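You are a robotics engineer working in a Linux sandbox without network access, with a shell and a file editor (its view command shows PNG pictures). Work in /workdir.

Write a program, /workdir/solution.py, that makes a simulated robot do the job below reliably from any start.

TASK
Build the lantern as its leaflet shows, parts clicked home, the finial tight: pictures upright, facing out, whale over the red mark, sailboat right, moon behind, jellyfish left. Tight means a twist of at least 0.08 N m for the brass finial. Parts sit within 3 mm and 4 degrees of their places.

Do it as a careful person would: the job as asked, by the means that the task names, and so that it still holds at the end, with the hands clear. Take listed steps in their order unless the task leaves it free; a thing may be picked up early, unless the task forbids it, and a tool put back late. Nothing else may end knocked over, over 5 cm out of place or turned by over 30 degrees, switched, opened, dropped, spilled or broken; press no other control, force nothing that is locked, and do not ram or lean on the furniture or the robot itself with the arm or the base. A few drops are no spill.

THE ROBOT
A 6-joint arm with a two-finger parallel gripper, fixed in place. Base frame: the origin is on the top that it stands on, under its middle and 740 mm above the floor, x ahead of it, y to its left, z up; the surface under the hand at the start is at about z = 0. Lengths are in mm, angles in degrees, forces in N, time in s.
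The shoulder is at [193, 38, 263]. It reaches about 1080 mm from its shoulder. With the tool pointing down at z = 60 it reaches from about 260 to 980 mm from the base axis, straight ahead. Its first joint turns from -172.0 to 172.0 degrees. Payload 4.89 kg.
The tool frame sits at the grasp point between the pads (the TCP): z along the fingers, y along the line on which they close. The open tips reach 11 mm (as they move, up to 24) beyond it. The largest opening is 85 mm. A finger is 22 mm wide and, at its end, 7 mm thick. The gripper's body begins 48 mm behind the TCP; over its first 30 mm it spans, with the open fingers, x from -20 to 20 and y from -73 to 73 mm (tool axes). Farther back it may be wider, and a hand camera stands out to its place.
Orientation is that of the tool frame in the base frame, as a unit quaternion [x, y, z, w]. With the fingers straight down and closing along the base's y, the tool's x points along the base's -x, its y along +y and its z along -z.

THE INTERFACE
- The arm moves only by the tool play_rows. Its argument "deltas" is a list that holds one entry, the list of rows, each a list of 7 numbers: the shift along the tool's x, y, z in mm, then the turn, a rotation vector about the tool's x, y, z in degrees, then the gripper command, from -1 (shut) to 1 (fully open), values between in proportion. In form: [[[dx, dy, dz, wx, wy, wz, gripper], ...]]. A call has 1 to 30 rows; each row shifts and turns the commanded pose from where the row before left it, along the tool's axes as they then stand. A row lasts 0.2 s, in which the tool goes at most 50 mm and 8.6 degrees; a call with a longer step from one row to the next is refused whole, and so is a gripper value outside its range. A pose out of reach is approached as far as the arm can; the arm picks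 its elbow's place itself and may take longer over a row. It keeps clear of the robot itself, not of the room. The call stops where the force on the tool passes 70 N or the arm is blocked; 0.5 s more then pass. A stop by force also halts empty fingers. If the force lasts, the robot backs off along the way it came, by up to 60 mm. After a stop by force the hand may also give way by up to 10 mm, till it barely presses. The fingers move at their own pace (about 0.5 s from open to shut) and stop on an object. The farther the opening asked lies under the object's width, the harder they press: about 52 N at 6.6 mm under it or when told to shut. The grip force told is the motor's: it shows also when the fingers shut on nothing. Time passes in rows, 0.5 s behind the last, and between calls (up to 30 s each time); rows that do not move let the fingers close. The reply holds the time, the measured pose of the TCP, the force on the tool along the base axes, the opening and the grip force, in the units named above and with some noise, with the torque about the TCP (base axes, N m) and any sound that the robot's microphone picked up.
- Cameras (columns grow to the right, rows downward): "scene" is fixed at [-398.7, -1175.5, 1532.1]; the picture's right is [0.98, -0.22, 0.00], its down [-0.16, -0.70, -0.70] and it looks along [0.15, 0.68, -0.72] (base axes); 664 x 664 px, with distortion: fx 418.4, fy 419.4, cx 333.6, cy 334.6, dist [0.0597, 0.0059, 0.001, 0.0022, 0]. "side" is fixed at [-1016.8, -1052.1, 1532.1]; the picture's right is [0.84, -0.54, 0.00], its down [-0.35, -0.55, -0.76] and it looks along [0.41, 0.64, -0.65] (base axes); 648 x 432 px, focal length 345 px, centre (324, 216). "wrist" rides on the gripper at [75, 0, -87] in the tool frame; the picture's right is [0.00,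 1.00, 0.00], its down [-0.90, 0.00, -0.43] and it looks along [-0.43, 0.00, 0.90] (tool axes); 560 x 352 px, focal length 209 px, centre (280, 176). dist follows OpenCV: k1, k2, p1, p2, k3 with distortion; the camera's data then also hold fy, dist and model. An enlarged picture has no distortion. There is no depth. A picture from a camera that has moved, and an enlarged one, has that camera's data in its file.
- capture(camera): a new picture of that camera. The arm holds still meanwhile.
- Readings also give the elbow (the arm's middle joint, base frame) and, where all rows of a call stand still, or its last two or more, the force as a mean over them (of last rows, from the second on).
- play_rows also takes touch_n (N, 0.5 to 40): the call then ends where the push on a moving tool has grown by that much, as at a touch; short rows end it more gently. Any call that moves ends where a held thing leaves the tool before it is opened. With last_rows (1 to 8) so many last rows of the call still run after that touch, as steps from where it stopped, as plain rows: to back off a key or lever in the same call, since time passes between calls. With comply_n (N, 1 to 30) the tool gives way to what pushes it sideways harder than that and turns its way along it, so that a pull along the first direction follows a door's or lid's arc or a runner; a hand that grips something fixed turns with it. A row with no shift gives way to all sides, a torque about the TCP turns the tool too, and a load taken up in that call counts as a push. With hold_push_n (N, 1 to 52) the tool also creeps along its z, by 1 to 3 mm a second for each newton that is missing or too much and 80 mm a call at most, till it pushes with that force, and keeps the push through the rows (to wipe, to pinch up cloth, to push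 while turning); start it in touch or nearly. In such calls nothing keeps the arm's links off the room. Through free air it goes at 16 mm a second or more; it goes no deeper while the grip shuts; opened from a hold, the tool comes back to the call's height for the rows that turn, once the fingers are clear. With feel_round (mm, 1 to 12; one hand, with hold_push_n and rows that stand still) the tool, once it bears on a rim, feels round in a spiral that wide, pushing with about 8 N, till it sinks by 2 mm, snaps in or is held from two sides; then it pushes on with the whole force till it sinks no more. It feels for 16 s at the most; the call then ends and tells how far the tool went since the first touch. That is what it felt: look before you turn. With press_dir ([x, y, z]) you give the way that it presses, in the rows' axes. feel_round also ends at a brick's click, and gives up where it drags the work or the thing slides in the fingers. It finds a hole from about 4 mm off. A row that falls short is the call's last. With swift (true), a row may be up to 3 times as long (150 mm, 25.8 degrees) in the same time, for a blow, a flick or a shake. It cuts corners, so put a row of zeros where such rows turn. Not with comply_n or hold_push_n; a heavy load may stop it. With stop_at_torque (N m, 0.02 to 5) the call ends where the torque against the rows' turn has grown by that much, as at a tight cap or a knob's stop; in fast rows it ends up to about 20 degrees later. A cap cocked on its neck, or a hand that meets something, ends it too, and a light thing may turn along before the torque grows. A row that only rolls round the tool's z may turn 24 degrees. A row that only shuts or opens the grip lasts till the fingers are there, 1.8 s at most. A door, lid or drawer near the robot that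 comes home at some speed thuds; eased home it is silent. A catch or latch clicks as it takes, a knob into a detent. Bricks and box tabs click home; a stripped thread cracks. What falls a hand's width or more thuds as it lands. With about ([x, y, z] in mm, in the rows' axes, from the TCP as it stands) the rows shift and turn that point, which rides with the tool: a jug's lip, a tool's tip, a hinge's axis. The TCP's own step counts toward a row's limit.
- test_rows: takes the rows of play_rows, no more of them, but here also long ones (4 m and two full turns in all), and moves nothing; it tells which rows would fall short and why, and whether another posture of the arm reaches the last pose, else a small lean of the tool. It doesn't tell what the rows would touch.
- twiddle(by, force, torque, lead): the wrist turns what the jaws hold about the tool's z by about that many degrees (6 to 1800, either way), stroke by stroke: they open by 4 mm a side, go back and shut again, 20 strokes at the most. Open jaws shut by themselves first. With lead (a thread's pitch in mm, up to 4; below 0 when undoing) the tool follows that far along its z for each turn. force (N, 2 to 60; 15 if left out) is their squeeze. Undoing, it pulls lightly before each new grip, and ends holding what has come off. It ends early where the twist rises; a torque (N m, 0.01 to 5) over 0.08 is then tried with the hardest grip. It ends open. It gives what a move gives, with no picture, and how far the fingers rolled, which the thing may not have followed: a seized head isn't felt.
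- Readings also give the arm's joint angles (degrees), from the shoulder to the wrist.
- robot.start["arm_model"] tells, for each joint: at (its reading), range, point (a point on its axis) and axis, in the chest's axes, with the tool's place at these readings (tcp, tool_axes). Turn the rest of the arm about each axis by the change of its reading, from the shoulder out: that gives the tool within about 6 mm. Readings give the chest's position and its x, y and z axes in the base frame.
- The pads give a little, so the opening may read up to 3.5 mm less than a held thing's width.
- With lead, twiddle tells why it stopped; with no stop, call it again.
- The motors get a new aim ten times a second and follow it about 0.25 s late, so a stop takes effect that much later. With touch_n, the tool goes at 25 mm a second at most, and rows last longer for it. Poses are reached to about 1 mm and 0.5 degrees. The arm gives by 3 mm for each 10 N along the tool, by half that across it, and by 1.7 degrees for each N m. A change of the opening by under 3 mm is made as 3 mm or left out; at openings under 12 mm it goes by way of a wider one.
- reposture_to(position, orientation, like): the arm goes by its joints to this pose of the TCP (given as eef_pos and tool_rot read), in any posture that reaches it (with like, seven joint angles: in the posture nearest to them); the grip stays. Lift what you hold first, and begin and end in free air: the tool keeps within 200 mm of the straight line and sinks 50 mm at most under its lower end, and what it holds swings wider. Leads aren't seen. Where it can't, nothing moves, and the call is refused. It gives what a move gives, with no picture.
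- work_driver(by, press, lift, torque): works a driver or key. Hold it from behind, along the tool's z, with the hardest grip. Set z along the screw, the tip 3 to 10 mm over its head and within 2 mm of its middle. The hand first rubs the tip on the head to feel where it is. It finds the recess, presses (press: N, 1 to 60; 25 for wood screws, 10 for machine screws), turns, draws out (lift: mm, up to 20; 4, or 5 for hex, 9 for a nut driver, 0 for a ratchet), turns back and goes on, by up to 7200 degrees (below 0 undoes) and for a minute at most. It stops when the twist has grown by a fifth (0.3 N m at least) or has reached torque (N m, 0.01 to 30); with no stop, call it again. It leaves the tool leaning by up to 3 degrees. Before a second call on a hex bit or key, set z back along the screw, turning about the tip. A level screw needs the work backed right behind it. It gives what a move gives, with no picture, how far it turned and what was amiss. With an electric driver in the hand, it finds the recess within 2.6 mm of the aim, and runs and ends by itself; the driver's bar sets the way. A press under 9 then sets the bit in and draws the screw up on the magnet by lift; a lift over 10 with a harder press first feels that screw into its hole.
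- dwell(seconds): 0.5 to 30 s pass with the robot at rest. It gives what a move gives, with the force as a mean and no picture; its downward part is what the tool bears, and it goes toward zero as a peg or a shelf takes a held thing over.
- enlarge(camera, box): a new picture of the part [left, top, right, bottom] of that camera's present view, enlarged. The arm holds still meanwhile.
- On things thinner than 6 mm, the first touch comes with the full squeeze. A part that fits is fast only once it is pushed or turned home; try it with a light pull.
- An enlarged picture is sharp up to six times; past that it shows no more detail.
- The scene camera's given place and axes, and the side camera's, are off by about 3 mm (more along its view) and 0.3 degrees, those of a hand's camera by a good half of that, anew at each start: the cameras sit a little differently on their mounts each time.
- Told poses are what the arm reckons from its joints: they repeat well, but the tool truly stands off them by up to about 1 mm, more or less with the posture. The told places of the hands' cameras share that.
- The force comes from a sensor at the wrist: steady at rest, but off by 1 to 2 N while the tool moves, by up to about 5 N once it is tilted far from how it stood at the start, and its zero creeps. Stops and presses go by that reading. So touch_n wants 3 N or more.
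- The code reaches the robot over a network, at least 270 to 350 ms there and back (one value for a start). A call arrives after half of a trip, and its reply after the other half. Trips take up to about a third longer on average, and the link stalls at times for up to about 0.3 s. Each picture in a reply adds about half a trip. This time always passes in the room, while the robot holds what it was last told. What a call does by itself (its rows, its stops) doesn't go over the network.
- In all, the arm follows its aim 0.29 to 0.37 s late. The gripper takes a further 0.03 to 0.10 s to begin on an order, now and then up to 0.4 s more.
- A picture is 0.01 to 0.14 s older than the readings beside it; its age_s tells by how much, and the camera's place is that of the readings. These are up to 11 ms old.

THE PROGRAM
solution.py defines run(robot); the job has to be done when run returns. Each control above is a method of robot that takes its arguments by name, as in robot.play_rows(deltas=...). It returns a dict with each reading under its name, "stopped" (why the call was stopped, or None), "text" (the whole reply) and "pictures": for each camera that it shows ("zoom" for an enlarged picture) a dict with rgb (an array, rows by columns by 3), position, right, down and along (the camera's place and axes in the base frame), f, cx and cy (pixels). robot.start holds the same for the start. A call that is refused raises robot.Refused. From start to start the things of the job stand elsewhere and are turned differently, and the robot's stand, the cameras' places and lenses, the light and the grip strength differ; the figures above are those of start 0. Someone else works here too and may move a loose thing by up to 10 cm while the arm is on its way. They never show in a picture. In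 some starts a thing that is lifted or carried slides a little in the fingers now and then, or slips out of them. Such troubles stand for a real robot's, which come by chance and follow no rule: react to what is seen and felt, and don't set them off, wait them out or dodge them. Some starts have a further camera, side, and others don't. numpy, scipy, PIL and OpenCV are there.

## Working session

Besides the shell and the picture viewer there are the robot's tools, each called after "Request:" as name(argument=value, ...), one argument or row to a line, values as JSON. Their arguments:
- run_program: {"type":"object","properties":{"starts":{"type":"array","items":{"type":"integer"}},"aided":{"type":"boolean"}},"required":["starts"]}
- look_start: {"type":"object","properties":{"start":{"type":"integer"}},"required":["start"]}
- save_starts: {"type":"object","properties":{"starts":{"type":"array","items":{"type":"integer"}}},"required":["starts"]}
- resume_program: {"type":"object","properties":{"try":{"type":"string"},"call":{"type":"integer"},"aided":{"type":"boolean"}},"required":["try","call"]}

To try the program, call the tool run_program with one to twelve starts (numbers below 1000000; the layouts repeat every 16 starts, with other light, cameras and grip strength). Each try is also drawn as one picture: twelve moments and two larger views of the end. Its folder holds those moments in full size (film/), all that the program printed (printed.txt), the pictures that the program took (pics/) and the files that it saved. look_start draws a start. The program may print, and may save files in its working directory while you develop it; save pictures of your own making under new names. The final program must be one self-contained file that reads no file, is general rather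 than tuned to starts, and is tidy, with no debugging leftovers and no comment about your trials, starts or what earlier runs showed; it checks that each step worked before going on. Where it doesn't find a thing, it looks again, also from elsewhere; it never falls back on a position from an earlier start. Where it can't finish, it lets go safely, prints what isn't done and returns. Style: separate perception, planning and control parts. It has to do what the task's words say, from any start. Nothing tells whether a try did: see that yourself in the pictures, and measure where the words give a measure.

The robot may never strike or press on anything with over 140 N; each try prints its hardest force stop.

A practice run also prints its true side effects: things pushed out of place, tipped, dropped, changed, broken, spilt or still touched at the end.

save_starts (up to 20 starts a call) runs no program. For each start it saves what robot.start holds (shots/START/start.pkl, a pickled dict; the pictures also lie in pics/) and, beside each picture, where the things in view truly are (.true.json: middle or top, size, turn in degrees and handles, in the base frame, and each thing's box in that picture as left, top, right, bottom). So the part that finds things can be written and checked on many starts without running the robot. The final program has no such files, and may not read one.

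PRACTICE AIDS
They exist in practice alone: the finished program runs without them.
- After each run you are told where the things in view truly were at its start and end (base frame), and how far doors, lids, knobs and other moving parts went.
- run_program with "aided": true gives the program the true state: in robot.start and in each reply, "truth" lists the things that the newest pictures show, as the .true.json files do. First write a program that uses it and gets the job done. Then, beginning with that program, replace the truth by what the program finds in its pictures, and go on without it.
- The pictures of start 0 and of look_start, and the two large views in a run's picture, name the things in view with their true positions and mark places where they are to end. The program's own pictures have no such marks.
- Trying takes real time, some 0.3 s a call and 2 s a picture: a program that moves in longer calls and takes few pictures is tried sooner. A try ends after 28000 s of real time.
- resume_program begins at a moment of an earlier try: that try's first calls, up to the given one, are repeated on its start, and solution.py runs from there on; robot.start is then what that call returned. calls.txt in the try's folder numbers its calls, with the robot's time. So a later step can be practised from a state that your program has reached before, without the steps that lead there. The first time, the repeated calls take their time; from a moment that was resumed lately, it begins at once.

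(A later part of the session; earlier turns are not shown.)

Request:
run_program(
  starts=[0,1,3,4,5,7,9,11,12,14],
  aided=true,
)

```text
start 0: the program ran to its end; ended at 822 s after 388 calls; force stops 0; side effects: none; picture: runs/014_start0/film.png
truly, at the start (base frame, mm): whale panel middle [200.0, -255.0, 53.0], turned -90.0 degrees; sailboat panel middle [310.0, -365.0, 53.0], turned -90.0 degrees; moon panel middle [200.0, -365.0, 53.0], turned -90.0 degrees; jellyfish panel middle [310.0, -255.0, 53.0], turned -90.0 degrees; lantern top frame middle [323.0, -620.0, 24.0], turned -90.0 degrees; led puck middle [178.0, -594.0, 21.0], turned -34.0 degrees; grooved post middle [307.0, -712.0, 63.0], turned -90.0 degrees; grooved post middle [307.0, -758.0, 63.0], turned -90.0 degrees; grooved post middle [353.0, -712.0, 63.0], turned -90.0 degrees; grooved post middle [353.0, -758.0, 63.0], turned -90.0 degrees; lantern roof middle [147.0, -742.0, 40.0], turned -119.0 degrees; brass finial middle [82.0, -512.0, 12.0], turned 79.0 degrees; lantern leaflet middle [524.0, -514.0, 133.0], turned -87.0 degrees; lantern base middle [235.0, -490.0, 18.0], turned -90.0 degrees; slotted jig plate middle [265.0, -490.0, 12.0], turned -90.0 degrees
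truly, at the end (base frame, mm): whale panel middle [200.0, -255.0, 53.0], turned -90.0 degrees; sailboat panel middle [310.0, -365.0, 53.0], turned -90.0 degrees; moon panel middle [200.0, -365.0, 53.0], turned -90.0 degrees; jellyfish panel middle [310.0, -255.0, 53.0], turned -90.0 degrees; lantern top frame middle [323.0, -620.0, 24.0], turned -90.0 degrees; led puck middle [235.0, -490.0, 28.0], turned -34.0 degrees; grooved post middle [307.0, -712.0, 63.0], turned -90.0 degrees; grooved post middle [307.0, -758.0, 63.0], turned -90.0 degrees; grooved post middle [216.0, -611.0, 16.0], turned -140.0 degrees; grooved post middle [353.0, -758.0, 63.0], turned -90.0 degrees; lantern roof middle [147.0, -742.0, 40.0], turned -119.0 degrees; brass finial middle [82.0, -512.0, 12.0], turned 79.0 degrees; lantern base middle [235.0, -490.0, 18.0], turned -90.0 degrees; slotted jig plate middle [265.0, -490.0, 12.0], turned -90.0 degrees; lantern leaflet middle [524.0, -514.0, 133.0], turned -87.0 degrees
The post 1 left the fingers; looking for it.
Stopped: the post 1 could not be put in its place.
Not done: post 1, post 2, post 3, post 4, whale panel, sailboat panel, moon panel, jellyfish panel, top frame, roof, finial

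start 1: the program ran to its end; ended at 1750 s after 799 calls; force stops 0; side effects: none; picture: runs/014_start1/film.png
truly, at the start (base frame, mm): whale panel middle [200.0, -255.0, 53.0], turned -90.0 degrees; sailboat panel middle [310.0, -365.0, 53.0], turned -90.0 degrees; moon panel middle [200.0, -365.0, 53.0], turned -90.0 degrees; jellyfish panel middle [310.0, -255.0, 53.0], turned -90.0 degrees; lantern top frame middle [323.0, -620.0, 24.0], turned -90.0 degrees; led puck middle [225.0, -605.0, 21.0], turned -90.0 degrees; grooved post middle [307.0, -712.0, 63.0], turned -90.0 degrees; grooved post middle [307.0, -758.0, 63.0], turned -90.0 degrees; grooved post middle [353.0, -712.0, 63.0], turned -90.0 degrees; grooved post middle [353.0, -758.0, 63.0], turned -90.0 degrees; lantern roof middle [210.0, -722.0, 40.0], turned -90.0 degrees; brass finial middle [164.0, -622.0, 21.0], turned 14.0 degrees
truly, at the end (base frame, mm): whale panel middle [195.0, -489.0, 71.0], turned -91.0 degrees; sailboat panel middle [234.0, -531.0, 71.0], turned -1.0 degrees; moon panel middle [276.0, -491.0, 71.0], turned 89.0 degrees; jellyfish panel middle [236.0, -448.0, 71.0], turned 179.0 degrees; lantern top frame middle [235.0, -490.0, 121.0], turned -91.0 degrees; led puck middle [235.0, -489.0, 28.0], turned -91.0 degrees; grooved post middle [195.0, -448.0, 70.0], turned -91.0 degrees; grooved post middle [193.0, -530.0, 70.0], turned -91.0 degrees; grooved post middle [277.0, -450.0, 70.0], turned -91.0 degrees; grooved post middle [275.0, -532.0, 70.0], turned -91.0 degrees; lantern roof middle [235.0, -490.0, 149.0], turned -91.0 degrees; brass finial middle [235.0, -490.0, 181.0], turned 16.0 degrees; lantern base middle [235.0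, -490.0, 18.0], turned -91.0 degrees; slotted jig plate middle [265.0, -490.0, 12.0], turned -90.0 degrees; lantern leaflet middle [525.0, -443.0, 133.0], turned -89.0 degrees
The whale panel left the fingers; looking for it.
The lantern is built.

start 3: the program ran to its end; ended at 1632 s after 1182 calls; force stops 0; side effects: none; picture: runs/014_start3/film.png
truly, at the start (base frame, mm): whale panel middle [200.0, -255.0, 53.0], turned -90.0 degrees; sailboat panel middle [310.0, -365.0, 53.0], turned -90.0 degrees; moon panel middle [200.0, -365.0, 53.0], turned -90.0 degrees; jellyfish panel middle [310.0, -255.0, 53.0], turned -90.0 degrees; lantern top frame middle [323.0, -620.0, 24.0], turned -90.0 degrees; led puck middle [138.0, -487.0, 19.0], turned 164.0 degrees; grooved post middle [307.0, -712.0, 63.0], turned -90.0 degrees; grooved post middle [307.0, -758.0, 63.0], turned -90.0 degrees; grooved post middle [353.0, -712.0, 63.0], turned -90.0 degrees; grooved post middle [353.0, -758.0, 63.0], turned -90.0 degrees; lantern roof middle [140.0, -803.0, 38.0], turned -121.0 degrees; brass finial middle [127.0, -570.0, 11.0], turned 93.0 degrees; lantern leaflet middle [534.0, -531.0, 133.0], turned -99.0 degrees
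truly, at the end (base frame, mm): whale panel middle [193.0, -489.0, 71.0], turned -90.0 degrees; sailboat panel middle [234.0, -531.0, 71.0], turned 0.0 degrees; moon panel middle [275.0, -489.0, 71.0], turned 90.0 degrees; jellyfish panel middle [234.0, -448.0, 71.0], turned -180.0 degrees; lantern top frame middle [234.0, -489.0, 121.0], turned -90.0 degrees; led puck middle [234.0, -489.0, 28.0], turned 166.0 degrees; grooved post middle [193.0, -448.0, 70.0], turned -90.0 degrees; grooved post middle [193.0, -530.0, 70.0], turned -90.0 degrees; grooved post middle [275.0, -448.0, 70.0], turned -90.0 degrees; grooved post middle [275.0, -530.0, 70.0], turned -90.0 degrees; lantern roof middle [234.0, -489.0, 149.0], turned -90.0 degrees; brass finial middle [106.0, -570.0, 11.0], turned 92.0 degrees; lantern base middle [234.0, -489.0, 18.0], turned -90.0 degrees; slotted jig plate middle [265.0, -490.0, 12.0], turned -90.0 degrees
Stopped: the finial could not be put in its place.
Not done: finial

start 4: the program ran to its end; ended at 1100 s after 451 calls; force stops 0; side effects: none; picture: runs/014_start4/film.png
truly, at the start (base frame, mm): whale panel middle [200.0, -255.0, 53.0], turned -90.0 degrees; sailboat panel middle [310.0, -365.0, 53.0], turned -90.0 degrees; moon panel middle [200.0, -365.0, 53.0], turned -90.0 degrees; jellyfish panel middle [310.0, -255.0, 53.0], turned -90.0 degrees; lantern top frame middle [323.0, -620.0, 24.0], turned -90.0 degrees; led puck middle [149.0, -299.0, 21.0], turned -125.0 degrees; grooved post middle [307.0, -712.0, 63.0], turned -90.0 degrees; grooved post middle [307.0, -758.0, 63.0], turned -90.0 degrees; grooved post middle [353.0, -712.0, 63.0], turned -90.0 degrees; grooved post middle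 [353.0, -758.0, 63.0], turned -90.0 degrees; lantern roof middle [186.0, -787.0, 40.0], turned 106.0 degrees; brass finial middle [113.0, -666.0, 9.0], turned -143.0 degrees; slotted jig plate middle [265.0, -490.0, 12.0], turned -90.0 degrees; lantern base middle [235.0, -490.0, 18.0], turned -90.0 degrees; lantern leaflet middle [529.0, -590.0, 133.0], turned -82.0 degrees
truly, at the end (base frame, mm): whale panel middle [194.0, -489.0, 71.0], turned -91.0 degrees; sailboat panel middle [234.0, -531.0, 71.0], turned -1.0 degrees; moon panel middle [277.0, -491.0, 71.0], turned 89.0 degrees; jellyfish panel middle [236.0, -449.0, 71.0], turned 179.0 degrees; lantern top frame middle [235.0, -490.0, 121.0], turned -91.0 degrees; led puck middle [235.0, -490.0, 28.0], turned -130.0 degrees; grooved post middle [195.0, -448.0, 70.0], turned -91.0 degrees; grooved post middle [193.0, -530.0, 70.0], turned -92.0 degrees; grooved post middle [277.0, -450.0, 70.0], turned -91.0 degrees; grooved post middle [275.0, -532.0, 70.0], turned -92.0 degrees; lantern roof middle [235.0, -490.0, 149.0], turned 89.0 degrees; brass finial middle [235.0, -490.0, 181.0], turned -52.0 degrees; lantern base middle [235.0, -490.0, 18.0], turned -91.0 degrees; slotted jig plate middle [265.0, -490.0, 12.0], turned -90.0 degrees; lantern leaflet middle [529.0, -590.0, 133.0], turned -82.0 degrees
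The lantern is built.

start 5: the program ran to its end; ended at 884 s after 1140 calls; force stops 0; side effects: none; picture: runs/014_start5/film.png
truly, at the start (base frame, mm): whale panel middle [200.0, -255.0, 53.0], turned -90.0 degrees; sailboat panel middle [310.0, -365.0, 53.0], turned -90.0 degrees; moon panel middle [200.0, -365.0, 53.0], turned -90.0 degrees; jellyfish panel middle [310.0, -255.0, 53.0], turned -90.0 degrees; lantern top frame middle [323.0, -620.0, 24.0], turned -90.0 degrees; led puck middle [139.0, -370.0, 19.0], turned 92.0 degrees; grooved post middle [307.0, -712.0, 63.0], turned -90.0 degrees; grooved post middle [307.0, -758.0, 63.0], turned -90.0 degrees; grooved post middle [353.0, -712.0, 63.0], turned -90.0 degrees; grooved post middle [353.0, -758.0, 63.0], turned -90.0 degrees; lantern roof middle [193.0, -780.0, 40.0], turned -40.0 degrees; brass finial middle [165.0, -588.0, 21.0], turned -105.0 degrees; lantern base middle [235.0, -490.0, 18.0], turned -90.0 degrees; slotted jig plate middle [265.0, -490.0, 12.0], turned -90.0 degrees; lantern leaflet middle [513.0, -439.0, 133.0], turned -87.0 degrees
truly, at the end (base frame, mm): whale panel middle [200.0, -255.0, 53.0], turned -90.0 degrees; sailboat panel middle [310.0, -365.0, 53.0], turned -90.0 degrees; moon panel middle [200.0, -365.0, 53.0], turned -90.0 degrees; jellyfish panel middle [310.0, -255.0, 53.0], turned -90.0 degrees; lantern top frame middle [323.0, -620.0, 24.0], turned -90.0 degrees; led puck middle [139.0, -370.0, 19.0], turned 92.0 degrees; grooved post middle [307.0, -712.0, 63.0], turned -90.0 degrees; grooved post middle [307.0, -758.0, 63.0], turned -90.0 degrees; grooved post middle [353.0, -712.0, 63.0], turned -90.0 degrees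; grooved post middle [353.0, -758.0, 63.0], turned -90.0 degrees; lantern roof middle [193.0, -780.0, 40.0], turned -40.0 degrees; brass finial middle [165.0, -588.0, 21.0], turned -105.0 degrees; lantern base middle [235.0, -490.0, 18.0], turned -90.0 degrees; slotted jig plate middle [265.0, -490.0, 12.0], turned -90.0 degrees; lantern leaflet middle [513.0, -439.0, 133.0], turned -87.0 degrees
Stopped: the LED puck could not be put in its place.
Not done: LED puck, post 1, post 2, post 3, post 4, whale panel, sailboat panel, moon panel, jellyfish panel, top frame, roof, finial

start 7: the program ran to its end; ended at 1170 s after 507 calls; force stops 0; side effects: none; picture: runs/014_start7/film.png
truly, at the start (base frame, mm): whale panel middle [200.0, -255.0, 53.0], turned -90.0 degrees; sailboat panel middle [310.0, -365.0, 53.0], turned -90.0 degrees; moon panel middle [200.0, -365.0, 53.0], turned -90.0 degrees; jellyfish panel middle [310.0, -255.0, 53.0], turned -90.0 degrees; lantern top frame middle [323.0, -620.0, 24.0], turned -90.0 degrees; led puck middle [137.0, -470.0, 18.0], turned -165.0 degrees; grooved post middle [307.0, -712.0, 63.0], turned -90.0 degrees; grooved post middle [307.0, -758.0, 63.0], turned -90.0 degrees; grooved post middle [353.0, -712.0, 63.0], turned -90.0 degrees; grooved post middle [353.0, -758.0, 63.0], turned -90.0 degrees; lantern roof middle [182.0, -803.0, 38.0], turned -36.0 degrees; brass finial middle [109.0, -582.0, 9.0], turned -18.0 degrees
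truly, at the end (base frame, mm): whale panel middle [195.0, -489.0, 71.0], turned -91.0 degrees; sailboat panel middle [234.0, -531.0, 71.0], turned -2.0 degrees; moon panel middle [277.0, -491.0, 71.0], turned 89.0 degrees; jellyfish panel middle [237.0, -449.0, 71.0], turned 178.0 degrees; lantern top frame middle [235.0, -490.0, 121.0], turned -91.0 degrees; grooved post middle [195.0, -448.0, 70.0], turned -91.0 degrees; grooved post middle [193.0, -530.0, 70.0], turned -91.0 degrees; grooved post middle [277.0, -450.0, 70.0], turned -91.0 degrees; grooved post middle [275.0, -532.0, 70.0], turned -92.0 degrees; lantern roof middle [235.0, -490.0, 149.0], turned -1.0 degrees; brass finial middle [235.0, -490.0, 181.0], turned -158.0 degrees; lantern base middle [235.0, -490.0, 18.0], turned -91.0 degrees; slotted jig plate middle [265.0, -490.0, 12.0], turned -90.0 degrees; lantern leaflet middle [537.0, -489.0, 133.0], turned -94.0 degrees
The lantern is built.

start 9: the program ran to its end; ended at 500 s after 256 calls; force stops 0; side effects: none; picture: runs/014_start9/film.png
truly, at the start (base frame, mm): whale panel middle [200.0, -255.0, 53.0], turned -90.0 degrees; sailboat panel middle [310.0, -365.0, 53.0], turned -90.0 degrees; moon panel middle [200.0, -365.0, 53.0], turned -90.0 degrees; jellyfish panel middle [310.0, -255.0, 53.0], turned -90.0 degrees; lantern top frame middle [323.0, -620.0, 24.0], turned -90.0 degrees; led puck middle [225.0, -605.0, 21.0], turned -90.0 degrees; grooved post middle [307.0, -712.0, 63.0], turned -90.0 degrees; grooved post middle [307.0, -758.0, 63.0], turned -90.0 degrees; grooved post middle [353.0, -712.0, 63.0], turned -90.0 degrees; grooved post middle [353.0, -758.0, 63.0], turned -90.0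 degrees; lantern roof middle [140.0, -802.0, 38.0], turned -105.0 degrees; brass finial middle [175.0, -579.0, 21.0], turned -29.0 degrees
truly, at the end (base frame, mm): whale panel middle [194.0, -489.0, 71.0], turned -90.0 degrees; sailboat panel middle [374.0, -336.0, 11.0], turned -15.0 degrees; moon panel middle [200.0, -365.0, 53.0], turned -90.0 degrees; jellyfish panel middle [310.0, -255.0, 53.0], turned -90.0 degrees; lantern top frame middle [323.0, -620.0, 24.0], turned -90.0 degrees; led puck middle [235.0, -489.0, 28.0], turned -90.0 degrees; grooved post middle [194.0, -448.0, 70.0], turned -90.0 degrees; grooved post middle [194.0, -530.0, 70.0], turned -90.0 degrees; grooved post middle [276.0, -448.0, 70.0], turned -90.0 degrees; grooved post middle [276.0, -530.0, 70.0], turned -90.0 degrees; lantern roof middle [140.0, -803.0, 38.0], turned -105.0 degrees; brass finial middle [175.0, -579.0, 21.0], turned -29.0 degrees; lantern leaflet middle [511.0, -537.0, 133.0], turned -89.0 degrees
The sailboat panel left the fingers; looking for it.
Stopped: there is no way to get hold of the sailboat panel.
Not done: sailboat panel, moon panel, jellyfish panel, top frame, roof, finial

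start 11: the program ran to its end; ended at 1035 s after 426 calls; force stops 0; side effects: none; picture: runs/014_start11/film.png
truly, at the start (base frame, mm): whale panel middle [200.0, -255.0, 53.0], turned -90.0 degrees; sailboat panel middle [310.0, -365.0, 53.0], turned -90.0 degrees; moon panel middle [200.0, -365.0, 53.0], turned -90.0 degrees; jellyfish panel middle [310.0, -255.0, 53.0], turned -90.0 degrees; lantern top frame middle [323.0, -620.0, 24.0], turned -90.0 degrees; led puck middle [229.0, -659.0, 21.0], turned 165.0 degrees; grooved post middle [307.0, -712.0, 63.0], turned -90.0 degrees; grooved post middle [307.0, -758.0, 63.0], turned -90.0 degrees; grooved post middle [353.0, -712.0, 63.0], turned -90.0 degrees; grooved post middle [353.0, -758.0, 63.0], turned -90.0 degrees; lantern roof middle [191.0, -796.0, 39.0], turned 142.0 degrees; brass finial middle [127.0, -642.0, 11.0], turned 81.0 degrees; lantern base middle [235.0, -490.0, 18.0], turned -90.0 degrees; slotted jig plate middle [265.0, -490.0, 12.0], turned -90.0 degrees; lantern leaflet middle [523.0, -504.0, 133.0], turned -93.0 degrees
truly, at the end (base frame, mm): whale panel middle [194.0, -489.0, 71.0], turned -92.0 degrees; sailboat panel middle [234.0, -531.0, 71.0], turned -1.0 degrees; moon panel middle [277.0, -491.0, 71.0], turned 89.0 degrees; jellyfish panel middle [236.0, -449.0, 71.0], turned 179.0 degrees; lantern top frame middle [235.0, -490.0, 121.0], turned -91.0 degrees; led puck middle [235.0, -490.0, 28.0], turned 164.0 degrees; grooved post middle [195.0, -448.0, 70.0], turned -91.0 degrees; grooved post middle [193.0, -530.0, 70.0], turned -92.0 degrees; grooved post middle [277.0, -450.0, 70.0], turned -91.0 degrees; grooved post middle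 [275.0, -532.0, 70.0], turned -91.0 degrees; lantern roof middle [235.0, -490.0, 149.0], turned 179.0 degrees; brass finial middle [235.0, -490.0, 181.0], turned 70.0 degrees; lantern base middle [235.0, -490.0, 18.0], turned -91.0 degrees; slotted jig plate middle [265.0, -490.0, 12.0], turned -90.0 degrees; lantern leaflet middle [523.0, -504.0, 133.0], turned -93.0 degrees
The lantern is built.

start 12: the program ran to its end; ended at 1061 s after 424 calls; force stops 0; side effects: none; picture: runs/014_start12/film.png
truly, at the start (base frame, mm): whale panel middle [200.0, -255.0, 53.0], turned -90.0 degrees; sailboat panel middle [310.0, -365.0, 53.0], turned -90.0 degrees; moon panel middle [200.0, -365.0, 53.0], turned -90.0 degrees; jellyfish panel middle [310.0, -255.0, 53.0], turned -90.0 degrees; lantern top frame middle [323.0, -620.0, 24.0], turned -90.0 degrees; led puck middle [225.0, -605.0, 21.0], turned -90.0 degrees; grooved post middle [307.0, -712.0, 63.0], turned -90.0 degrees; grooved post middle [307.0, -758.0, 63.0], turned -90.0 degrees; grooved post middle [353.0, -712.0, 63.0], turned -90.0 degrees; grooved post middle [353.0, -758.0, 63.0], turned -90.0 degrees; lantern roof middle [164.0, -783.0, 40.0], turned -38.0 degrees; brass finial middle [120.0, -659.0, 11.0], turned 75.0 degrees; lantern base middle [235.0, -490.0, 18.0], turned -90.0 degrees; slotted jig plate middle [265.0, -490.0, 12.0], turned -90.0 degrees; lantern leaflet middle [548.0, -434.0, 133.0], turned -92.0 degrees
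truly, at the end (base frame, mm): whale panel middle [194.0, -489.0, 71.0], turned -91.0 degrees; sailboat panel middle [234.0, -531.0, 71.0], turned -2.0 degrees; moon panel middle [276.0, -491.0, 71.0], turned 89.0 degrees; jellyfish panel middle [236.0, -449.0, 71.0], turned 178.0 degrees; lantern top frame middle [235.0, -490.0, 121.0], turned -91.0 degrees; led puck middle [235.0, -490.0, 28.0], turned -91.0 degrees; grooved post middle [195.0, -448.0, 70.0], turned -91.0 degrees; grooved post middle [193.0, -530.0, 70.0], turned -91.0 degrees; grooved post middle [277.0, -450.0, 70.0], turned -91.0 degrees; grooved post middle [275.0, -532.0, 70.0], turned -91.0 degrees; lantern roof middle [235.0, -490.0, 149.0], turned -1.0 degrees; brass finial middle [235.0, -490.0, 181.0], turned 39.0 degrees; lantern base middle [235.0, -490.0, 18.0], turned -91.0 degrees; slotted jig plate middle [265.0, -490.0, 12.0], turned -90.0 degrees; lantern leaflet middle [548.0, -434.0, 133.0], turned -92.0 degrees
The lantern is built.

start 14: the program ran to its end; ended at 980 s after 409 calls; force stops 0; side effects: none; picture: runs/014_start14/film.png
truly, at the start (base frame, mm): whale panel middle [200.0, -255.0, 53.0], turned -90.0 degrees; sailboat panel middle [310.0, -365.0, 53.0], turned -90.0 degrees; moon panel middle [200.0, -365.0, 53.0], turned -90.0 degrees; jellyfish panel middle [310.0, -255.0, 53.0], turned -90.0 degrees; lantern top frame middle [323.0, -620.0, 24.0], turned -90.0 degrees; led puck middle [225.0, -605.0, 21.0], turned -90.0 degrees; grooved post middle [307.0, -712.0, 63.0], turned -90.0 degrees; grooved post middle [307.0, -758.0, 63.0], turned -90.0 degrees; grooved post middle [353.0, -712.0, 63.0], turned -90.0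 degrees; grooved post middle [353.0, -758.0, 63.0], turned -90.0 degrees; lantern roof middle [138.0, -780.0, 39.0], turned 31.0 degrees; brass finial middle [167.0, -605.0, 21.0], turned -90.0 degrees; lantern base middle [235.0, -490.0, 18.0], turned -90.0 degrees; slotted jig plate middle [265.0, -490.0, 12.0], turned -90.0 degrees
truly, at the end (base frame, mm): whale panel middle [194.0, -489.0, 71.0], turned -91.0 degrees; sailboat panel middle [234.0, -531.0, 71.0], turned -1.0 degrees; moon panel middle [276.0, -490.0, 71.0], turned 89.0 degrees; jellyfish panel middle [236.0, -449.0, 71.0], turned 179.0 degrees; lantern top frame middle [235.0, -490.0, 121.0], turned -90.0 degrees; led puck middle [235.0, -490.0, 28.0], turned -91.0 degrees; grooved post middle [195.0, -448.0, 70.0], turned -91.0 degrees; grooved post middle [194.0, -530.0, 70.0], turned -91.0 degrees; grooved post middle [277.0, -449.0, 70.0], turned -91.0 degrees; grooved post middle [276.0, -531.0, 70.0], turned -91.0 degrees; lantern roof middle [235.0, -490.0, 149.0], turned 0.0 degrees; brass finial middle [235.0, -490.0, 181.0], turned -89.0 degrees; lantern base middle [235.0, -490.0, 18.0], turned -91.0 degrees; slotted jig plate middle [265.0, -490.0, 12.0], turned -90.0 degrees; lantern leaflet middle [517.0, -483.0, 133.0], turned -91.0 degrees
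The lantern is built.
```

```bash
cd /workdir/runs; for s in 0 5; do echo == $s; grep -v '^      \.' 014_start$s/log.txt | cut -c1-190 | head -42; done
```

```text
== 0
find base 0.89 [235.8 -488.9 18.0 y-0.0 t0.0]
   truth lantern base [235.0, -490.0, 18.0] -90.00 0 # 1
mount (77.26 -0.15 -89.57) (0.04 -0.37 -0.09) 0.90
survey roof 0.80 [147.3 -742.3 41.7 y60.7 t0.3]
survey finial 0.52 [79.4 -515.6 4.9 y-138.2 t114.6]
survey LED puck 0.72 [178.4 -594.6 20.2 y-11.8 t1.7]
examine LED puck 0.78 [178.2 -594.0 20.4 y39.9 t0.0] guess [178.4 -594.6 20.2 y-11.8 t1.7]
   truth led puck [178.0, -594.0, 21.0] -34.00 0 # 3
STEP LED puck error 118.69 0.00
pick LED puck 0.74 [178.2 -594.0 20.5 y0.0 t0.0] tool <178.2 -594.0 41.9 lean0 roll-47> 60
   truth led puck [178.0, -594.0, 21.0] -34.00 0 # 4
hold 0.83 [235.1 -490.0 52.0 y0.0 t0.1] (0.28 0.04 33.11) prior (0.28 0.00 33.14) (-0.01 -0.02 -0.00)
   truth led puck [235.0, -490.0, 52.0] -34.00 0 # 5
support base 0.87 [235.5 -490.2 18.0 y0.1 t0.0] by (0.22 0.05 0.01)
lower (0, 0) (0.19 0.34 13.46)
sink 0.76 stopped in row 19: t
put LED puck -0.44 1
support base 0.82 [235.3 -490.2 18.0 y0.0 t0.0] by (-0.17 -0.01 0.01)
examine LED puck 0.73 [235.2 -489.9 28.4 y0.0 t0.0] guess [235.3 -490.1 28.1 y-0.0 t0.3]
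   truth led puck [235.0, -490.0, 28.0] -34.00 0 # 6
STEP LED puck error 0.32 0.00
examine post 1 0.83 [353.3 -711.5 62.9 y0.1 t0.0] guess [354.0 -711.9 63.0 y0.1 t0.0]
   truth grooved post [353.0, -712.0, 63.0] -90.00 0 # 7
STEP post 1 error 273.54 0.04
pick post 1 0.84 [353.3 -711.8 63.0 y-0.1 t0.1] tool <353.3 -711.5 106.0 lean0 roll-78> 32
   truth grooved post [353.0, -712.0, 63.0] -90.00 0 # 8
TROUBLE post 1 <<run_path>.Thing object at 0x7f8f68343b90>
DROPPED post 1 [277.0 -455.0 132.1 y0.1 t0.0]
   truth grooved post [281.0, -407.0, 27.0] 90.00 105 # 9
search post 1 0.80 [281.1 -407.5 27.5 y90.1 t105.2] 0.80 [281.1 -407.5 27.5 y90.1 t105.2] 0.80 [281.1 -407.5 27.5 y90.1 t105.2]
examine post 1 0.80 [281.4 -407.1 27.0 y86.8 t104.9] guess [281.1 -407.5 27.5 y90.1 t105.2]
   truth grooved post [281.0, -407.0, 27.0] 90.00 105 # 10
STEP post 1 error 60.35 104.93
stage post 1 [215.8 -610.2 16.0 y90.0 t90.0] tool <215.8 -639.7 36.2 lean18 roll2>
pick post 1 0.68 [281.4 -407.2 27.0 y86.8 t104.9] tool <280.3 -430.5 54.0 lean5 roll7> 32
   truth grooved post [281.0, -407.0, 27.0] 90.00 105 # 11
hold 0.63 [215.5 -610.2 30.3 y90.0 t89.9] (-28.68 0.08 12.50) prior (-28.70 0.00 12.52) (0.05 -0.00 -0.14)
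   truth grooved post [215.0, -610.0, 30.0] 81.00 92 # 12
lower (0, 0) (-0.33 0.09 2.75)
sink 1.68 stopped in row 5: th
examine post 1 0.84 [215.7 -609.8 16.2 y89.9 t90.0] guess [215.6 -609.8 18.0 y90.0 t89.7]
   truth grooved post [216.0, -610.0, 16.0] -118.00 90 # 13
== 5
find base 0.87 [238.8 -489.5 18.1 y0.2 t0.0]
   truth lantern base [235.0, -490.0, 18.0] -90.00 0 # 1
mount (73.67 -0.56 -87.43) (0.07 0.10 0.15) 0.54
survey roof 0.79 [197.7 -779.5 41.1 y140.0 t0.5]
survey finial 0.60 [171.7 -588.8 17.1 y-40.8 t130.0]
survey LED puck 0.77 [144.1 -369.6 19.0 y-64.9 t25.9]
examine LED puck 0.73 [144.5 -369.7 18.7 y43.8 t25.6] guess [144.1 -369.6 19.0 y-64.9 t25.9]
   truth led puck [139.0, -370.0, 19.0] 92.00 26 # 3
STEP LED puck error 153.56 25.57
stage LED puck [119.9 -369.8 21.0 y-120.0 t90.0] tool <113.9 -380.1 30.7 lean54 roll7>
pick LED puck 0.11 [144.5 -369.7 18.7 y179.4 t25.6] tool <148.1 -369.7 33.7 lean10 roll90> 60
   truth led puck [139.0, -370.0, 19.0] 92.00 26 # 4
TROUBLE LED puck the LED puck is no longer where it was
examine LED puck 0.77 [144.7 -369.6 18.6 y47.7 t25.9] guess [144.5 -369.7 18.7 y43.8 t25.6]
   truth led puck [139.0, -370.0, 19.0] 92.00 26 # 5
STEP LED puck error 153.50 25.86
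stage LED puck [119.9 -369.8 21.0 y-120.0 t90.0] tool <113.9 -380.2 30.8 lean54 roll7>
pick LED puck 0.07 [144.6 -369.7 18.6 y179.8 t25.9] tool <148.3 -369.6 33.7 lean10 roll90> 60
   truth led puck [139.0, -370.0, 19.0] 92.00 26 # 6
TROUBLE LED puck the LED puck is no longer where it was
examine LED puck 0.77 [144.9 -369.4 18.3 y55.0 t25.8] guess [144.7 -369.6 18.6 y47.7 t25.9]
   truth led puck [139.0, -370.0, 19.0] 92.00 26 # 7
STEP LED puck error 153.58 25.79
stage LED puck [119.9 -369.8 21.0 y-120.0 t90.0] tool <113.7 -380.4 31.0 lean54 roll7>
pick LED puck 0.14 [144.8 -369.5 18.4 y-179.7 t25.8] tool <148.5 -369.4 33.7 lean10 roll89> 60
   truth led puck [139.0, -370.0, 19.0] 92.00 26 # 8
TROUBLE LED puck the LED puck is no longer where it was
examine LED puck 0.80 [144.6 -369.3 18.6 y56.4 t25.8] guess [144.9 -369.4 18.3 y55.0 t25.8]
   truth led puck [139.0, -370.0, 19.0] 92.00 26 # 9
STEP LED puck error 153.80 25.85
stage LED puck [119.9 -369.8 21.0 y-120.0 t90.0] tool <113.9 -380.2 30.8 lean54 roll7>
pick LED puck 0.11 [144.6 -369.4 18.6 y-179.7 t25.8] tool <148.2 -369.3 33.7 lean10 roll89> 60
   truth led puck [139.0, -370.0, 19.0] 92.00 26 # 10
TROUBLE LED puck the LED puck is no longer where it was
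examine LED puck 0.76 [144.8 -369.6 18.7 y55.1 t25.9] guess [144.6 -369.3 18.6 y56.4 t25.8]
   truth led puck [139.0, -370.0, 19.0] 92.00 26 # 11
STEP LED puck error 153.48 25.87
stage LED puck [119.9 -369.8 21.0 y-120.0 t90.0] tool <113.9 -380.1 30.8 lean54 roll7>
pick LED puck 0.11 [144.7 -369.6 18.7 y-179.8 t25.9] tool <148.3 -369.6 33.7 lean10 roll89> 60
   truth led puck [139.0, -370.0, 19.0] 92.00 26 # 12
TROUBLE LED puck the LED puck is no longer where it was
examine LED puck 0.85 [144.6 -369.4 18.7 y56.7 t25.9] guess [144.8 -369.6 18.7 y55.1 t25.9]
```

```bash
cd /workdir/dev; wc -l src/*.py shim.py off.py build.py; cat src/a_geometry.py src/b_models.py
```

```text
  104 src/a_geometry.py
  260 src/b_models.py
  184 src/c_perception.py
  192 src/d_search.py
   72 src/e_pictures.py
  284 src/f_planning.py
  140 src/g_control.py
  515 src/h_job.py
   42 shim.py
   41 off.py
   11 build.py
 1845 total
"""Builds the picture lantern: LED puck, posts, panels, top frame, roof and finial.

The file has four parts: models of the things, perception (edge fitting in the
hand camera's pictures), planning (grips, clearances, resting places) and control.
Lengths are in mm, angles in degrees and forces in N. A pose is a 4 x 4 matrix.
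"""
import functools
import itertools
import re

import cv2
import numpy as np
from scipy.spatial import ConvexHull
from scipy.spatial.transform import Rotation

X, Y, Z = np.eye(3)


class Trouble(Exception):
    """A step did not go as planned."""


class Dropped(Trouble):
    """The held part has left the fingers."""


class Stuck(Exception):
    """There is no way to go on."""


# ----------------------------------------------------------------------------
# Geometry
# ----------------------------------------------------------------------------

def unit(v):
    v = np.asarray(v, float)
    return v / np.maximum(np.linalg.norm(v, axis=-1, keepdims=True), 1e-9)


def turn(axis, degrees):
    return Rotation.from_rotvec(unit(axis) * degrees, degrees=True).as_matrix()


def rotvec(R):
    return Rotation.from_matrix(R).as_rotvec(degrees=True)


def angle_between(a, b):
    return float(np.degrees(np.arccos(np.clip(unit(a) @ unit(b), -1, 1))))


def swing(a, b):
    """The smallest rotation that takes direction a to direction b."""
    axis = np.cross(a, b)
    if np.linalg.norm(axis) < 1e-9:
        axis = np.cross(a, X if abs(unit(a)[0]) < 0.9 else Y)
    return turn(axis, angle_between(a, b))


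def pose(t=(0, 0, 0), R=None):
    T = np.eye(4)
    T[:3, 3] = t
    if R is not None:
        T[:3, :3] = R
    return T


def upright(t, yaw=0.0):
    return pose(t, turn(Z, yaw))


def inverse(T):
    return pose(-T[:3, :3].T @ T[:3, 3], T[:3, :3].T)


def apply(T, points):
    return np.asarray(points, float) @ T[:3, :3].T + T[:3, 3]


def shifted(T, by):
    return pose(T[:3, 3] + by, T[:3, :3])


def turned(T, R, about):
    """The pose after the rotation R about a point, both in the outer frame."""
    return pose(about + R @ (T[:3, 3] - about), R @ T[:3, :3])


def tilt_of(T):
    return angle_between(T[:3, 2], Z)


def yaw_of(T):
    R = swing(T[:3, 2], Z) @ T[:3, :3]
    return float(np.degrees(np.arctan2(R[1, 0], R[0, 0])))


def wrap(angle, period=360.0):
    return (angle + period / 2) % period - period / 2


def grid(*axes):
    return np.stack(np.meshgrid(*axes, indexing="ij"), -1).reshape(-1, len(axes)).astype(float)


# ----------------------------------------------------------------------------
# Models of the things. A part's origin is the middle of its foot, with z up.
# ----------------------------------------------------------------------------

def rectangle(z, wide, deep=None, at=(0, 0)):
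    a, b = wide / 2, (deep or wide) / 2
    return np.array([[a, b, z], [-a, b, z], [-a, -b, z], [a, -b, z]]) + [*at, 0]


def circle(z, diameter, corners=24):
    a = np.arange(corners) * 2 * np.pi / corners
    return np.c_[diameter / 2 * np.cos(a), diameter / 2 * np.sin(a), np.full(corners, z)]


def block(z0, z1, wide, deep=None, at=(0, 0)):
    return [rectangle(z0, wide, deep, at), rectangle(z1, wide, deep, at)]


class Solid:
    """A convex body, given by points."""

    def __init__(self, points):
        points = np.vstack(points)
        hull = ConvexHull(points)
        self.corners = points[hull.vertices]
        self.triangles = points[hull.simplices]
        self.planes = np.unique(np.round(hull.equations, 5), axis=0)

    def distance(self, points):
        """A lower bound of the points' distances; below zero inside."""
        return (points @ self.planes[:, :3].T + self.planes[:, 3]).max(1)

    def hides(self, points, eye):
        """Which points lie behind or in the body, seen from the eye."""
        start = points @ self.planes[:, :3].T + self.planes[:, 3] + 0.15
        rate = (eye - points) @ self.planes[:, :3].T
        rate[np.abs(rate) < 1e-9] = 1e-9
        cut = -start / rate
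        enter = np.where(rate < 0, cut, 0.0).max(1)
        return np.maximum(enter, 0.0) < np.where(rate > 0, cut, 1.0).min(1)

    def skin(self, spacing):
        """Points spread over the surface."""
        points = []
        for a, b, c in self.triangles:
            n = int(max(np.linalg.norm([b - a, c - a, c - b], axis=1)) / spacing) + 2
            w = grid(np.linspace(0, 1, n), np.linspace(0, 1, n))
            w = w[w.sum(1) < 1.001]
            points.append(a + w[:, :1] * (b - a) + w[:, 1:] * (c - a))
        points = np.vstack(points)
        keep = np.unique(np.floor(points / (0.7 * spacing)), axis=0, return_index=True)[1]
        return np.vstack([points[keep], self.corners])


class Shape:
    """A rigid thing: convex solids, and points along the edges that a camera can see.

    bodies and hollows are stacks of rings; cores, if given, replace the bodies as solids.
    fold tells in how many turns about z it looks the same, rests at which tilts it can lie.
    The edge points lie spacing apart, but each edge gets at least the least number of them.
    """

    def __init__(self, bodies, hollows=(), cores=None, spacing=3.0, least=0, fold=1, rests=(0,)):
        self.fold, self.rests = fold, rests
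        self.solids = [Solid(rings) for rings in cores or bodies]
        self.corners = np.vstack([s.corners for s in self.solids])
        self.middle = (self.corners.min(0) + self.corners.max(0)) / 2
        self.radius = float(np.linalg.norm(self.corners - self.middle, axis=1).max())
        self.skin = np.vstack([s.skin(5.0) for s in self.solids])
        edges = [e for rings in bodies for e in self._edges(rings, 1)]
        edges += [e for rings in hollows for e in self._edges(rings, -1)]
        rows = []
        for k, (a, b, first, second, smooth) in enumerate(edges):
            n = max(least, int(np.linalg.norm(b - a) / spacing + (1 if smooth else k * 0.618 % 1)))
            rows += [[*(a + (b - a) * (i + 0.5) / n), *unit(b - a), *first, *second, smooth] for i in range(n)]
        rows = np.array(rows)
        rows = rows[np.all([s.distance(rows[:, :3]) > -0.3 for s in self.solids], axis=0)]
        self.points, self.tangents, self.first, self.second = np.split(rows[:, :12], 4, axis=1)
        self.smooth = rows[:, 12] > 0

    @staticmethod
    def _edges(rings, side):
        n = len(rings[0])
        faces = [np.tile(-Z, (n, 1))]
        for low, high in zip(rings, rings[1:]):
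            faces.append(side * unit(np.cross(np.roll(low, -1, 0) - low, high - low)))
        faces.append(np.tile(Z, (n, 1)))
        for k, ring in enumerate(rings):
            for i in range(n):
                below, above = faces[k][i], faces[k + 1][i]
                yield ring[i], ring[(i + 1) % n], below, above, n > 4 and below @ above > 0.9
                if k and side > 0:
                    yield rings[k - 1][i], ring[i], faces[k][i - 1], faces[k][i], n > 4

    def facing(self, eye, pick=slice(None)):
        """Which edge points are turned toward the eye (or eyes), in the shape's frame."""
        points, first, second = self.points[pick], self.first[pick], self.second[pick]
        a = eye @ first.T > (points * first).sum(1)
        b = eye @ second.T > (points * second).sum(1)
        return np.where(self.smooth[pick], a ^ b, a | b)


def four(offset):
    return [(x * offset, y * offset) for x in (1, -1) for y in (1, -1)]


def sides(offset):
    return [(offset, 0), (0, offset), (-offset, 0), (0, -offset)]


ROUND = 24              # the fold of a round part
PITCH = 41.0            # posts and panels stand this far from the lantern's axis
BASE_HEIGHT = 18.0
SOCKET_FLOOR = 8.0      # floor of the puck's recess and of the posts' sockets
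POST_LENGTH, POST_SHOULDER = 106.0, 99.0
PANEL_WIDTH, PANEL_HEIGHT = 75.0, 88.0
FRAME_HEIGHT, FRAME_BAR = 9.0, 20.8
ROOF_SPIGOT, ROOF_BOSS, ROOF_HEIGHT = 7.0, 51.0, 62.0
PLATE_HEIGHT = 9.0
RED_MARK = np.array([-51.5, 0.0, BASE_HEIGHT])

BASE = Shape([block(0, BASE_HEIGHT, 108)],
             [block(SOCKET_FLOOR, BASE_HEIGHT, 10.3, at=at) for at in four(PITCH)]
             + [[circle(SOCKET_FLOOR, 43, 32), circle(BASE_HEIGHT, 43, 32)]])
PUCK = Shape([[circle(0, 40), circle(1, 42), circle(19, 42), circle(20, 40)], [circle(20, 32), circle(23, 26)]],
             fold=ROUND, rests=(0, 90, 180))
POST_RIBS = [block(10, 96, 5, at=at) + [rectangle(POST_SHOULDER, 3, at=at)] for at in four(4.5)]
POST_FOOT = [rectangle(0, 6.5)] + block(2, 10, 9.5)
POST = Shape(POST_RIBS + [POST_FOOT, block(POST_SHOULDER, 104, 6.2) + [rectangle(POST_LENGTH, 3.2)]],
             cores=POST_RIBS + [POST_FOOT, block(10, 104, 6.2) + [rectangle(POST_LENGTH, 3.2)]],
             spacing=2.0, fold=4, rests=(90,))
PANEL = Shape([block(0, PANEL_HEIGHT, 3, PANEL_WIDTH)], spacing=2.0, least=6, rests=(90, -90))  # picture on +x
FRAME = Shape([block(0, FRAME_HEIGHT, 108)],
              [block(0, FRAME_HEIGHT, 108 - 2 * FRAME_BAR)]
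              + [block(0, FRAME_HEIGHT, 7.8, at=at) for at in four(PITCH)],
              cores=[block(0, FRAME_HEIGHT, FRAME_BAR if x else 108, FRAME_BAR if y else 108, (x, y))
                     for x, y in sides(54 - FRAME_BAR / 2)], fold=4)
ROOF = Shape([block(0, ROOF_SPIGOT, 65.5), block(ROOF_SPIGOT, 9, 114) + [rectangle(37, 28)],
              block(37, ROOF_BOSS, 26), [circle(ROOF_BOSS, 6, 12), circle(ROOF_HEIGHT, 6, 12)]],
             fold=4, rests=(0, 135))
FINIAL_COLLAR = [circle(0, 14.3), circle(4, 14.3)]
FINIAL_HEAD = [circle(4, 22), circle(14, 22), circle(18, 12), circle(24, 4.4)]
FINIAL = Shape([FINIAL_COLLAR, FINIAL_HEAD], [[circle(0, 6.5), circle(0.1, 6.5)]],
               cores=[FINIAL_COLLAR, FINIAL_HEAD[:3], FINIAL_HEAD[2:]], spacing=1.2, fold=ROUND, rests=(0, 86, 132))

# The jig, in the frame of the base that lies in its nest. The leaflet stands behind it.
PANEL_SLOTS = [(-35, 235, 0), (75, 235, 0), (-35, 125, 0), (75, 125, 0)]
POST_HOLES = [(95 + x, -245 + y, 1) for x, y in four(23)]
FRAME_REST = (88, -130, 10)
JIG = Shape([block(-PLATE_HEIGHT, 0, 240, 600, (30, 0)), block(0, 10, 70, at=(95, -245))]
            + [block(0, 15, 20, 88, at[:2]) for at in PANEL_SLOTS]
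            + [block(0, 10, 100, 8, (88, -130 + y)) for y in (23, -23)]
            + [block(0, 8, 8 if x else 64, 8 if y else 64, (x, y)) for x, y in sides(59)],
            [block(0, 15, 4.2, 77, at[:2]) for at in PANEL_SLOTS]
            + [block(1, 10, 10.3, at=at[:2]) for at in POST_HOLES], spacing=5.0)
KEEP_OUT = Shape([[rectangle(-PLATE_HEIGHT, 260, 620, (295, -20)), rectangle(265, 120, 620, (300, -20))]],
                 spacing=50.0)
WORK_AREA = np.array([[-260, -480], [190, 400]])

# The hand, in the tool frame.
CAMERA = np.array([75.0, 0.0, -87.0])
WRIST = [Solid(block(-80, -48, 40, 76)), Solid([circle(-235, 80, 12), circle(-78, 80, 12)]),
         Solid(block(-135, -78, 24, 36, (-46, 0))), Solid(block(-122, -76, 66, 32, (68, 0))),
         Solid([circle(-310, 120, 12), circle(-180, 120, 12)])]


def tip_depth(opening):
    """How far the finger tips lie beyond the TCP."""
    return float(np.interp(opening, [0, 22, 42, 60, 73, 85], [24.0, 24.1, 22.2, 18.9, 15.3, 10.7]))


@functools.lru_cache(maxsize=None)
def fingers(opening):
    """Pads, their backings and the links behind them."""
    inner, tip = opening / 2, tip_depth(opening)
    pieces = [(11, [(0, 0), (7, 0), (7, 38), (0, 38)]),
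              (9, [(5, 6), (11, 6), (13, 12), (13, 38), (5, 38)]),
              (15, [(1, 37), (31, 36), (35, 45), (70 - inner, 78), (68 - inner, tip + 85),
                    (10 - inner, tip + 65), (0, 50)])]
    return [Solid([[x, side * (inner + y), tip - back] for y, back in outline for x in (-half, half)])
            for half, outline in pieces for side in (1, -1)]


class Thing:
    """A shape at a pose."""

    def __init__(self, shape, T):
        self.shape, self.T = shape, T

    @property
    def middle(self):
        return apply(self.T, self.shape.middle)

    def moved(self, by):
        return Thing(self.shape, by @ self.T)

    def twins(self):
        """All poses in which it looks the same."""
        return [self.T @ upright((0, 0, 0), 360 * k / self.shape.fold) for k in range(self.shape.fold)]

    def error(self, other):
        """How far it is from another pose of its shape: in mm and in degrees."""
        angle = min(np.linalg.norm(rotvec(T[:3, :3].T @ self.T[:3, :3])) for T in other.twins())
        if self.shape.fold == ROUND:
            angle = angle_between(self.T[:3, 2], other.T[:3, 2])
        return float(np.linalg.norm(self.middle - other.middle)), angle

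    def hides(self, points, eye):
        back = inverse(self.T)
        points, eye = apply(back, points), apply(back, eye)
        return np.any([s.hides(points, eye) for s in self.shape.solids], axis=0)

    def levelled(self):
        """The same thing; if it is round, with its y axis made level."""
        if self.shape.fold != ROUND:
            return self
        z = self.T[:3, 2]
        y = unit(np.cross(Z, z)) if 1 < tilt_of(self.T) < 179 else unit(np.cross(z, X))
        return Thing(self.shape, pose(self.T[:3, 3], np.c_[np.cross(y, z), y, z]))

    def at_rest(self, relief):
        """The thing in the nearest attitude in which it can lie on a level surface, set down on the relief."""
        ups = [T[:3, :3] @ turn(Y, -tilt) @ Z for T in self.levelled().twins() for tilt in self.shape.rests]
        T = turned(self.T, swing(max(ups, key=lambda up: up[2]), Z), self.middle)
        return Thing(self.shape, shifted(T, relief.lack(apply(T, self.shape.skin), "inner") * Z))


class Relief:
    """The heights of all that stands on the table, on a raster of 1 mm around a centre."""

    SIZE = 1200

    def __init__(self, things, centre):
        self.origin = np.round(centre[:2]) - self.SIZE // 2
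        self.exact = np.zeros((self.SIZE, self.SIZE), np.float32)
        for thing in things:
            for solid in thing.shape.solids:
                self._add(solid, thing.T)
        self.inner = cv2.erode(self.exact, np.ones((5, 5), np.uint8))
        self.close, self.wide = (cv2.dilate(self.exact, np.ones((n, n), np.uint8)) for n in (3, 19))

    def _add(self, solid, T):
        cells = self._cells(apply(T, solid.corners))
        (x0, y0), (x1, y1) = cells.min(0), cells.max(0) + 1
        normals = solid.planes[:, :3] @ T[:3, :3].T
        rise = np.where(np.abs(normals[:, 2]) < 1e-5, 1e-5, normals[:, 2])
        xy = grid(np.arange(x0, x1), np.arange(y0, y1)) + self.origin
        z = (normals @ T[:3, 3] - solid.planes[:, 3] - xy @ normals[:, :2].T) / rise
        top, bottom = z[:, rise > 0].min(1), z[:, rise < 0].max(1)
        patch = self.exact[x0:x1, y0:y1]
        np.maximum(patch, np.where(top >= bottom, top, 0).reshape(patch.shape), out=patch)

    def _cells(self, points):
        return np.clip(np.round(points[..., :2] - self.origin), 0, self.SIZE - 1).astype(int)

    def lack(self, points, margin="close"):
        """How far the points have to rise to be clear, with an inner, exact, close or wide margin sideways."""
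        cells = self._cells(points)
        return (getattr(self, margin)[cells[..., 0], cells[..., 1]] - points[..., 2]).max(-1)
```

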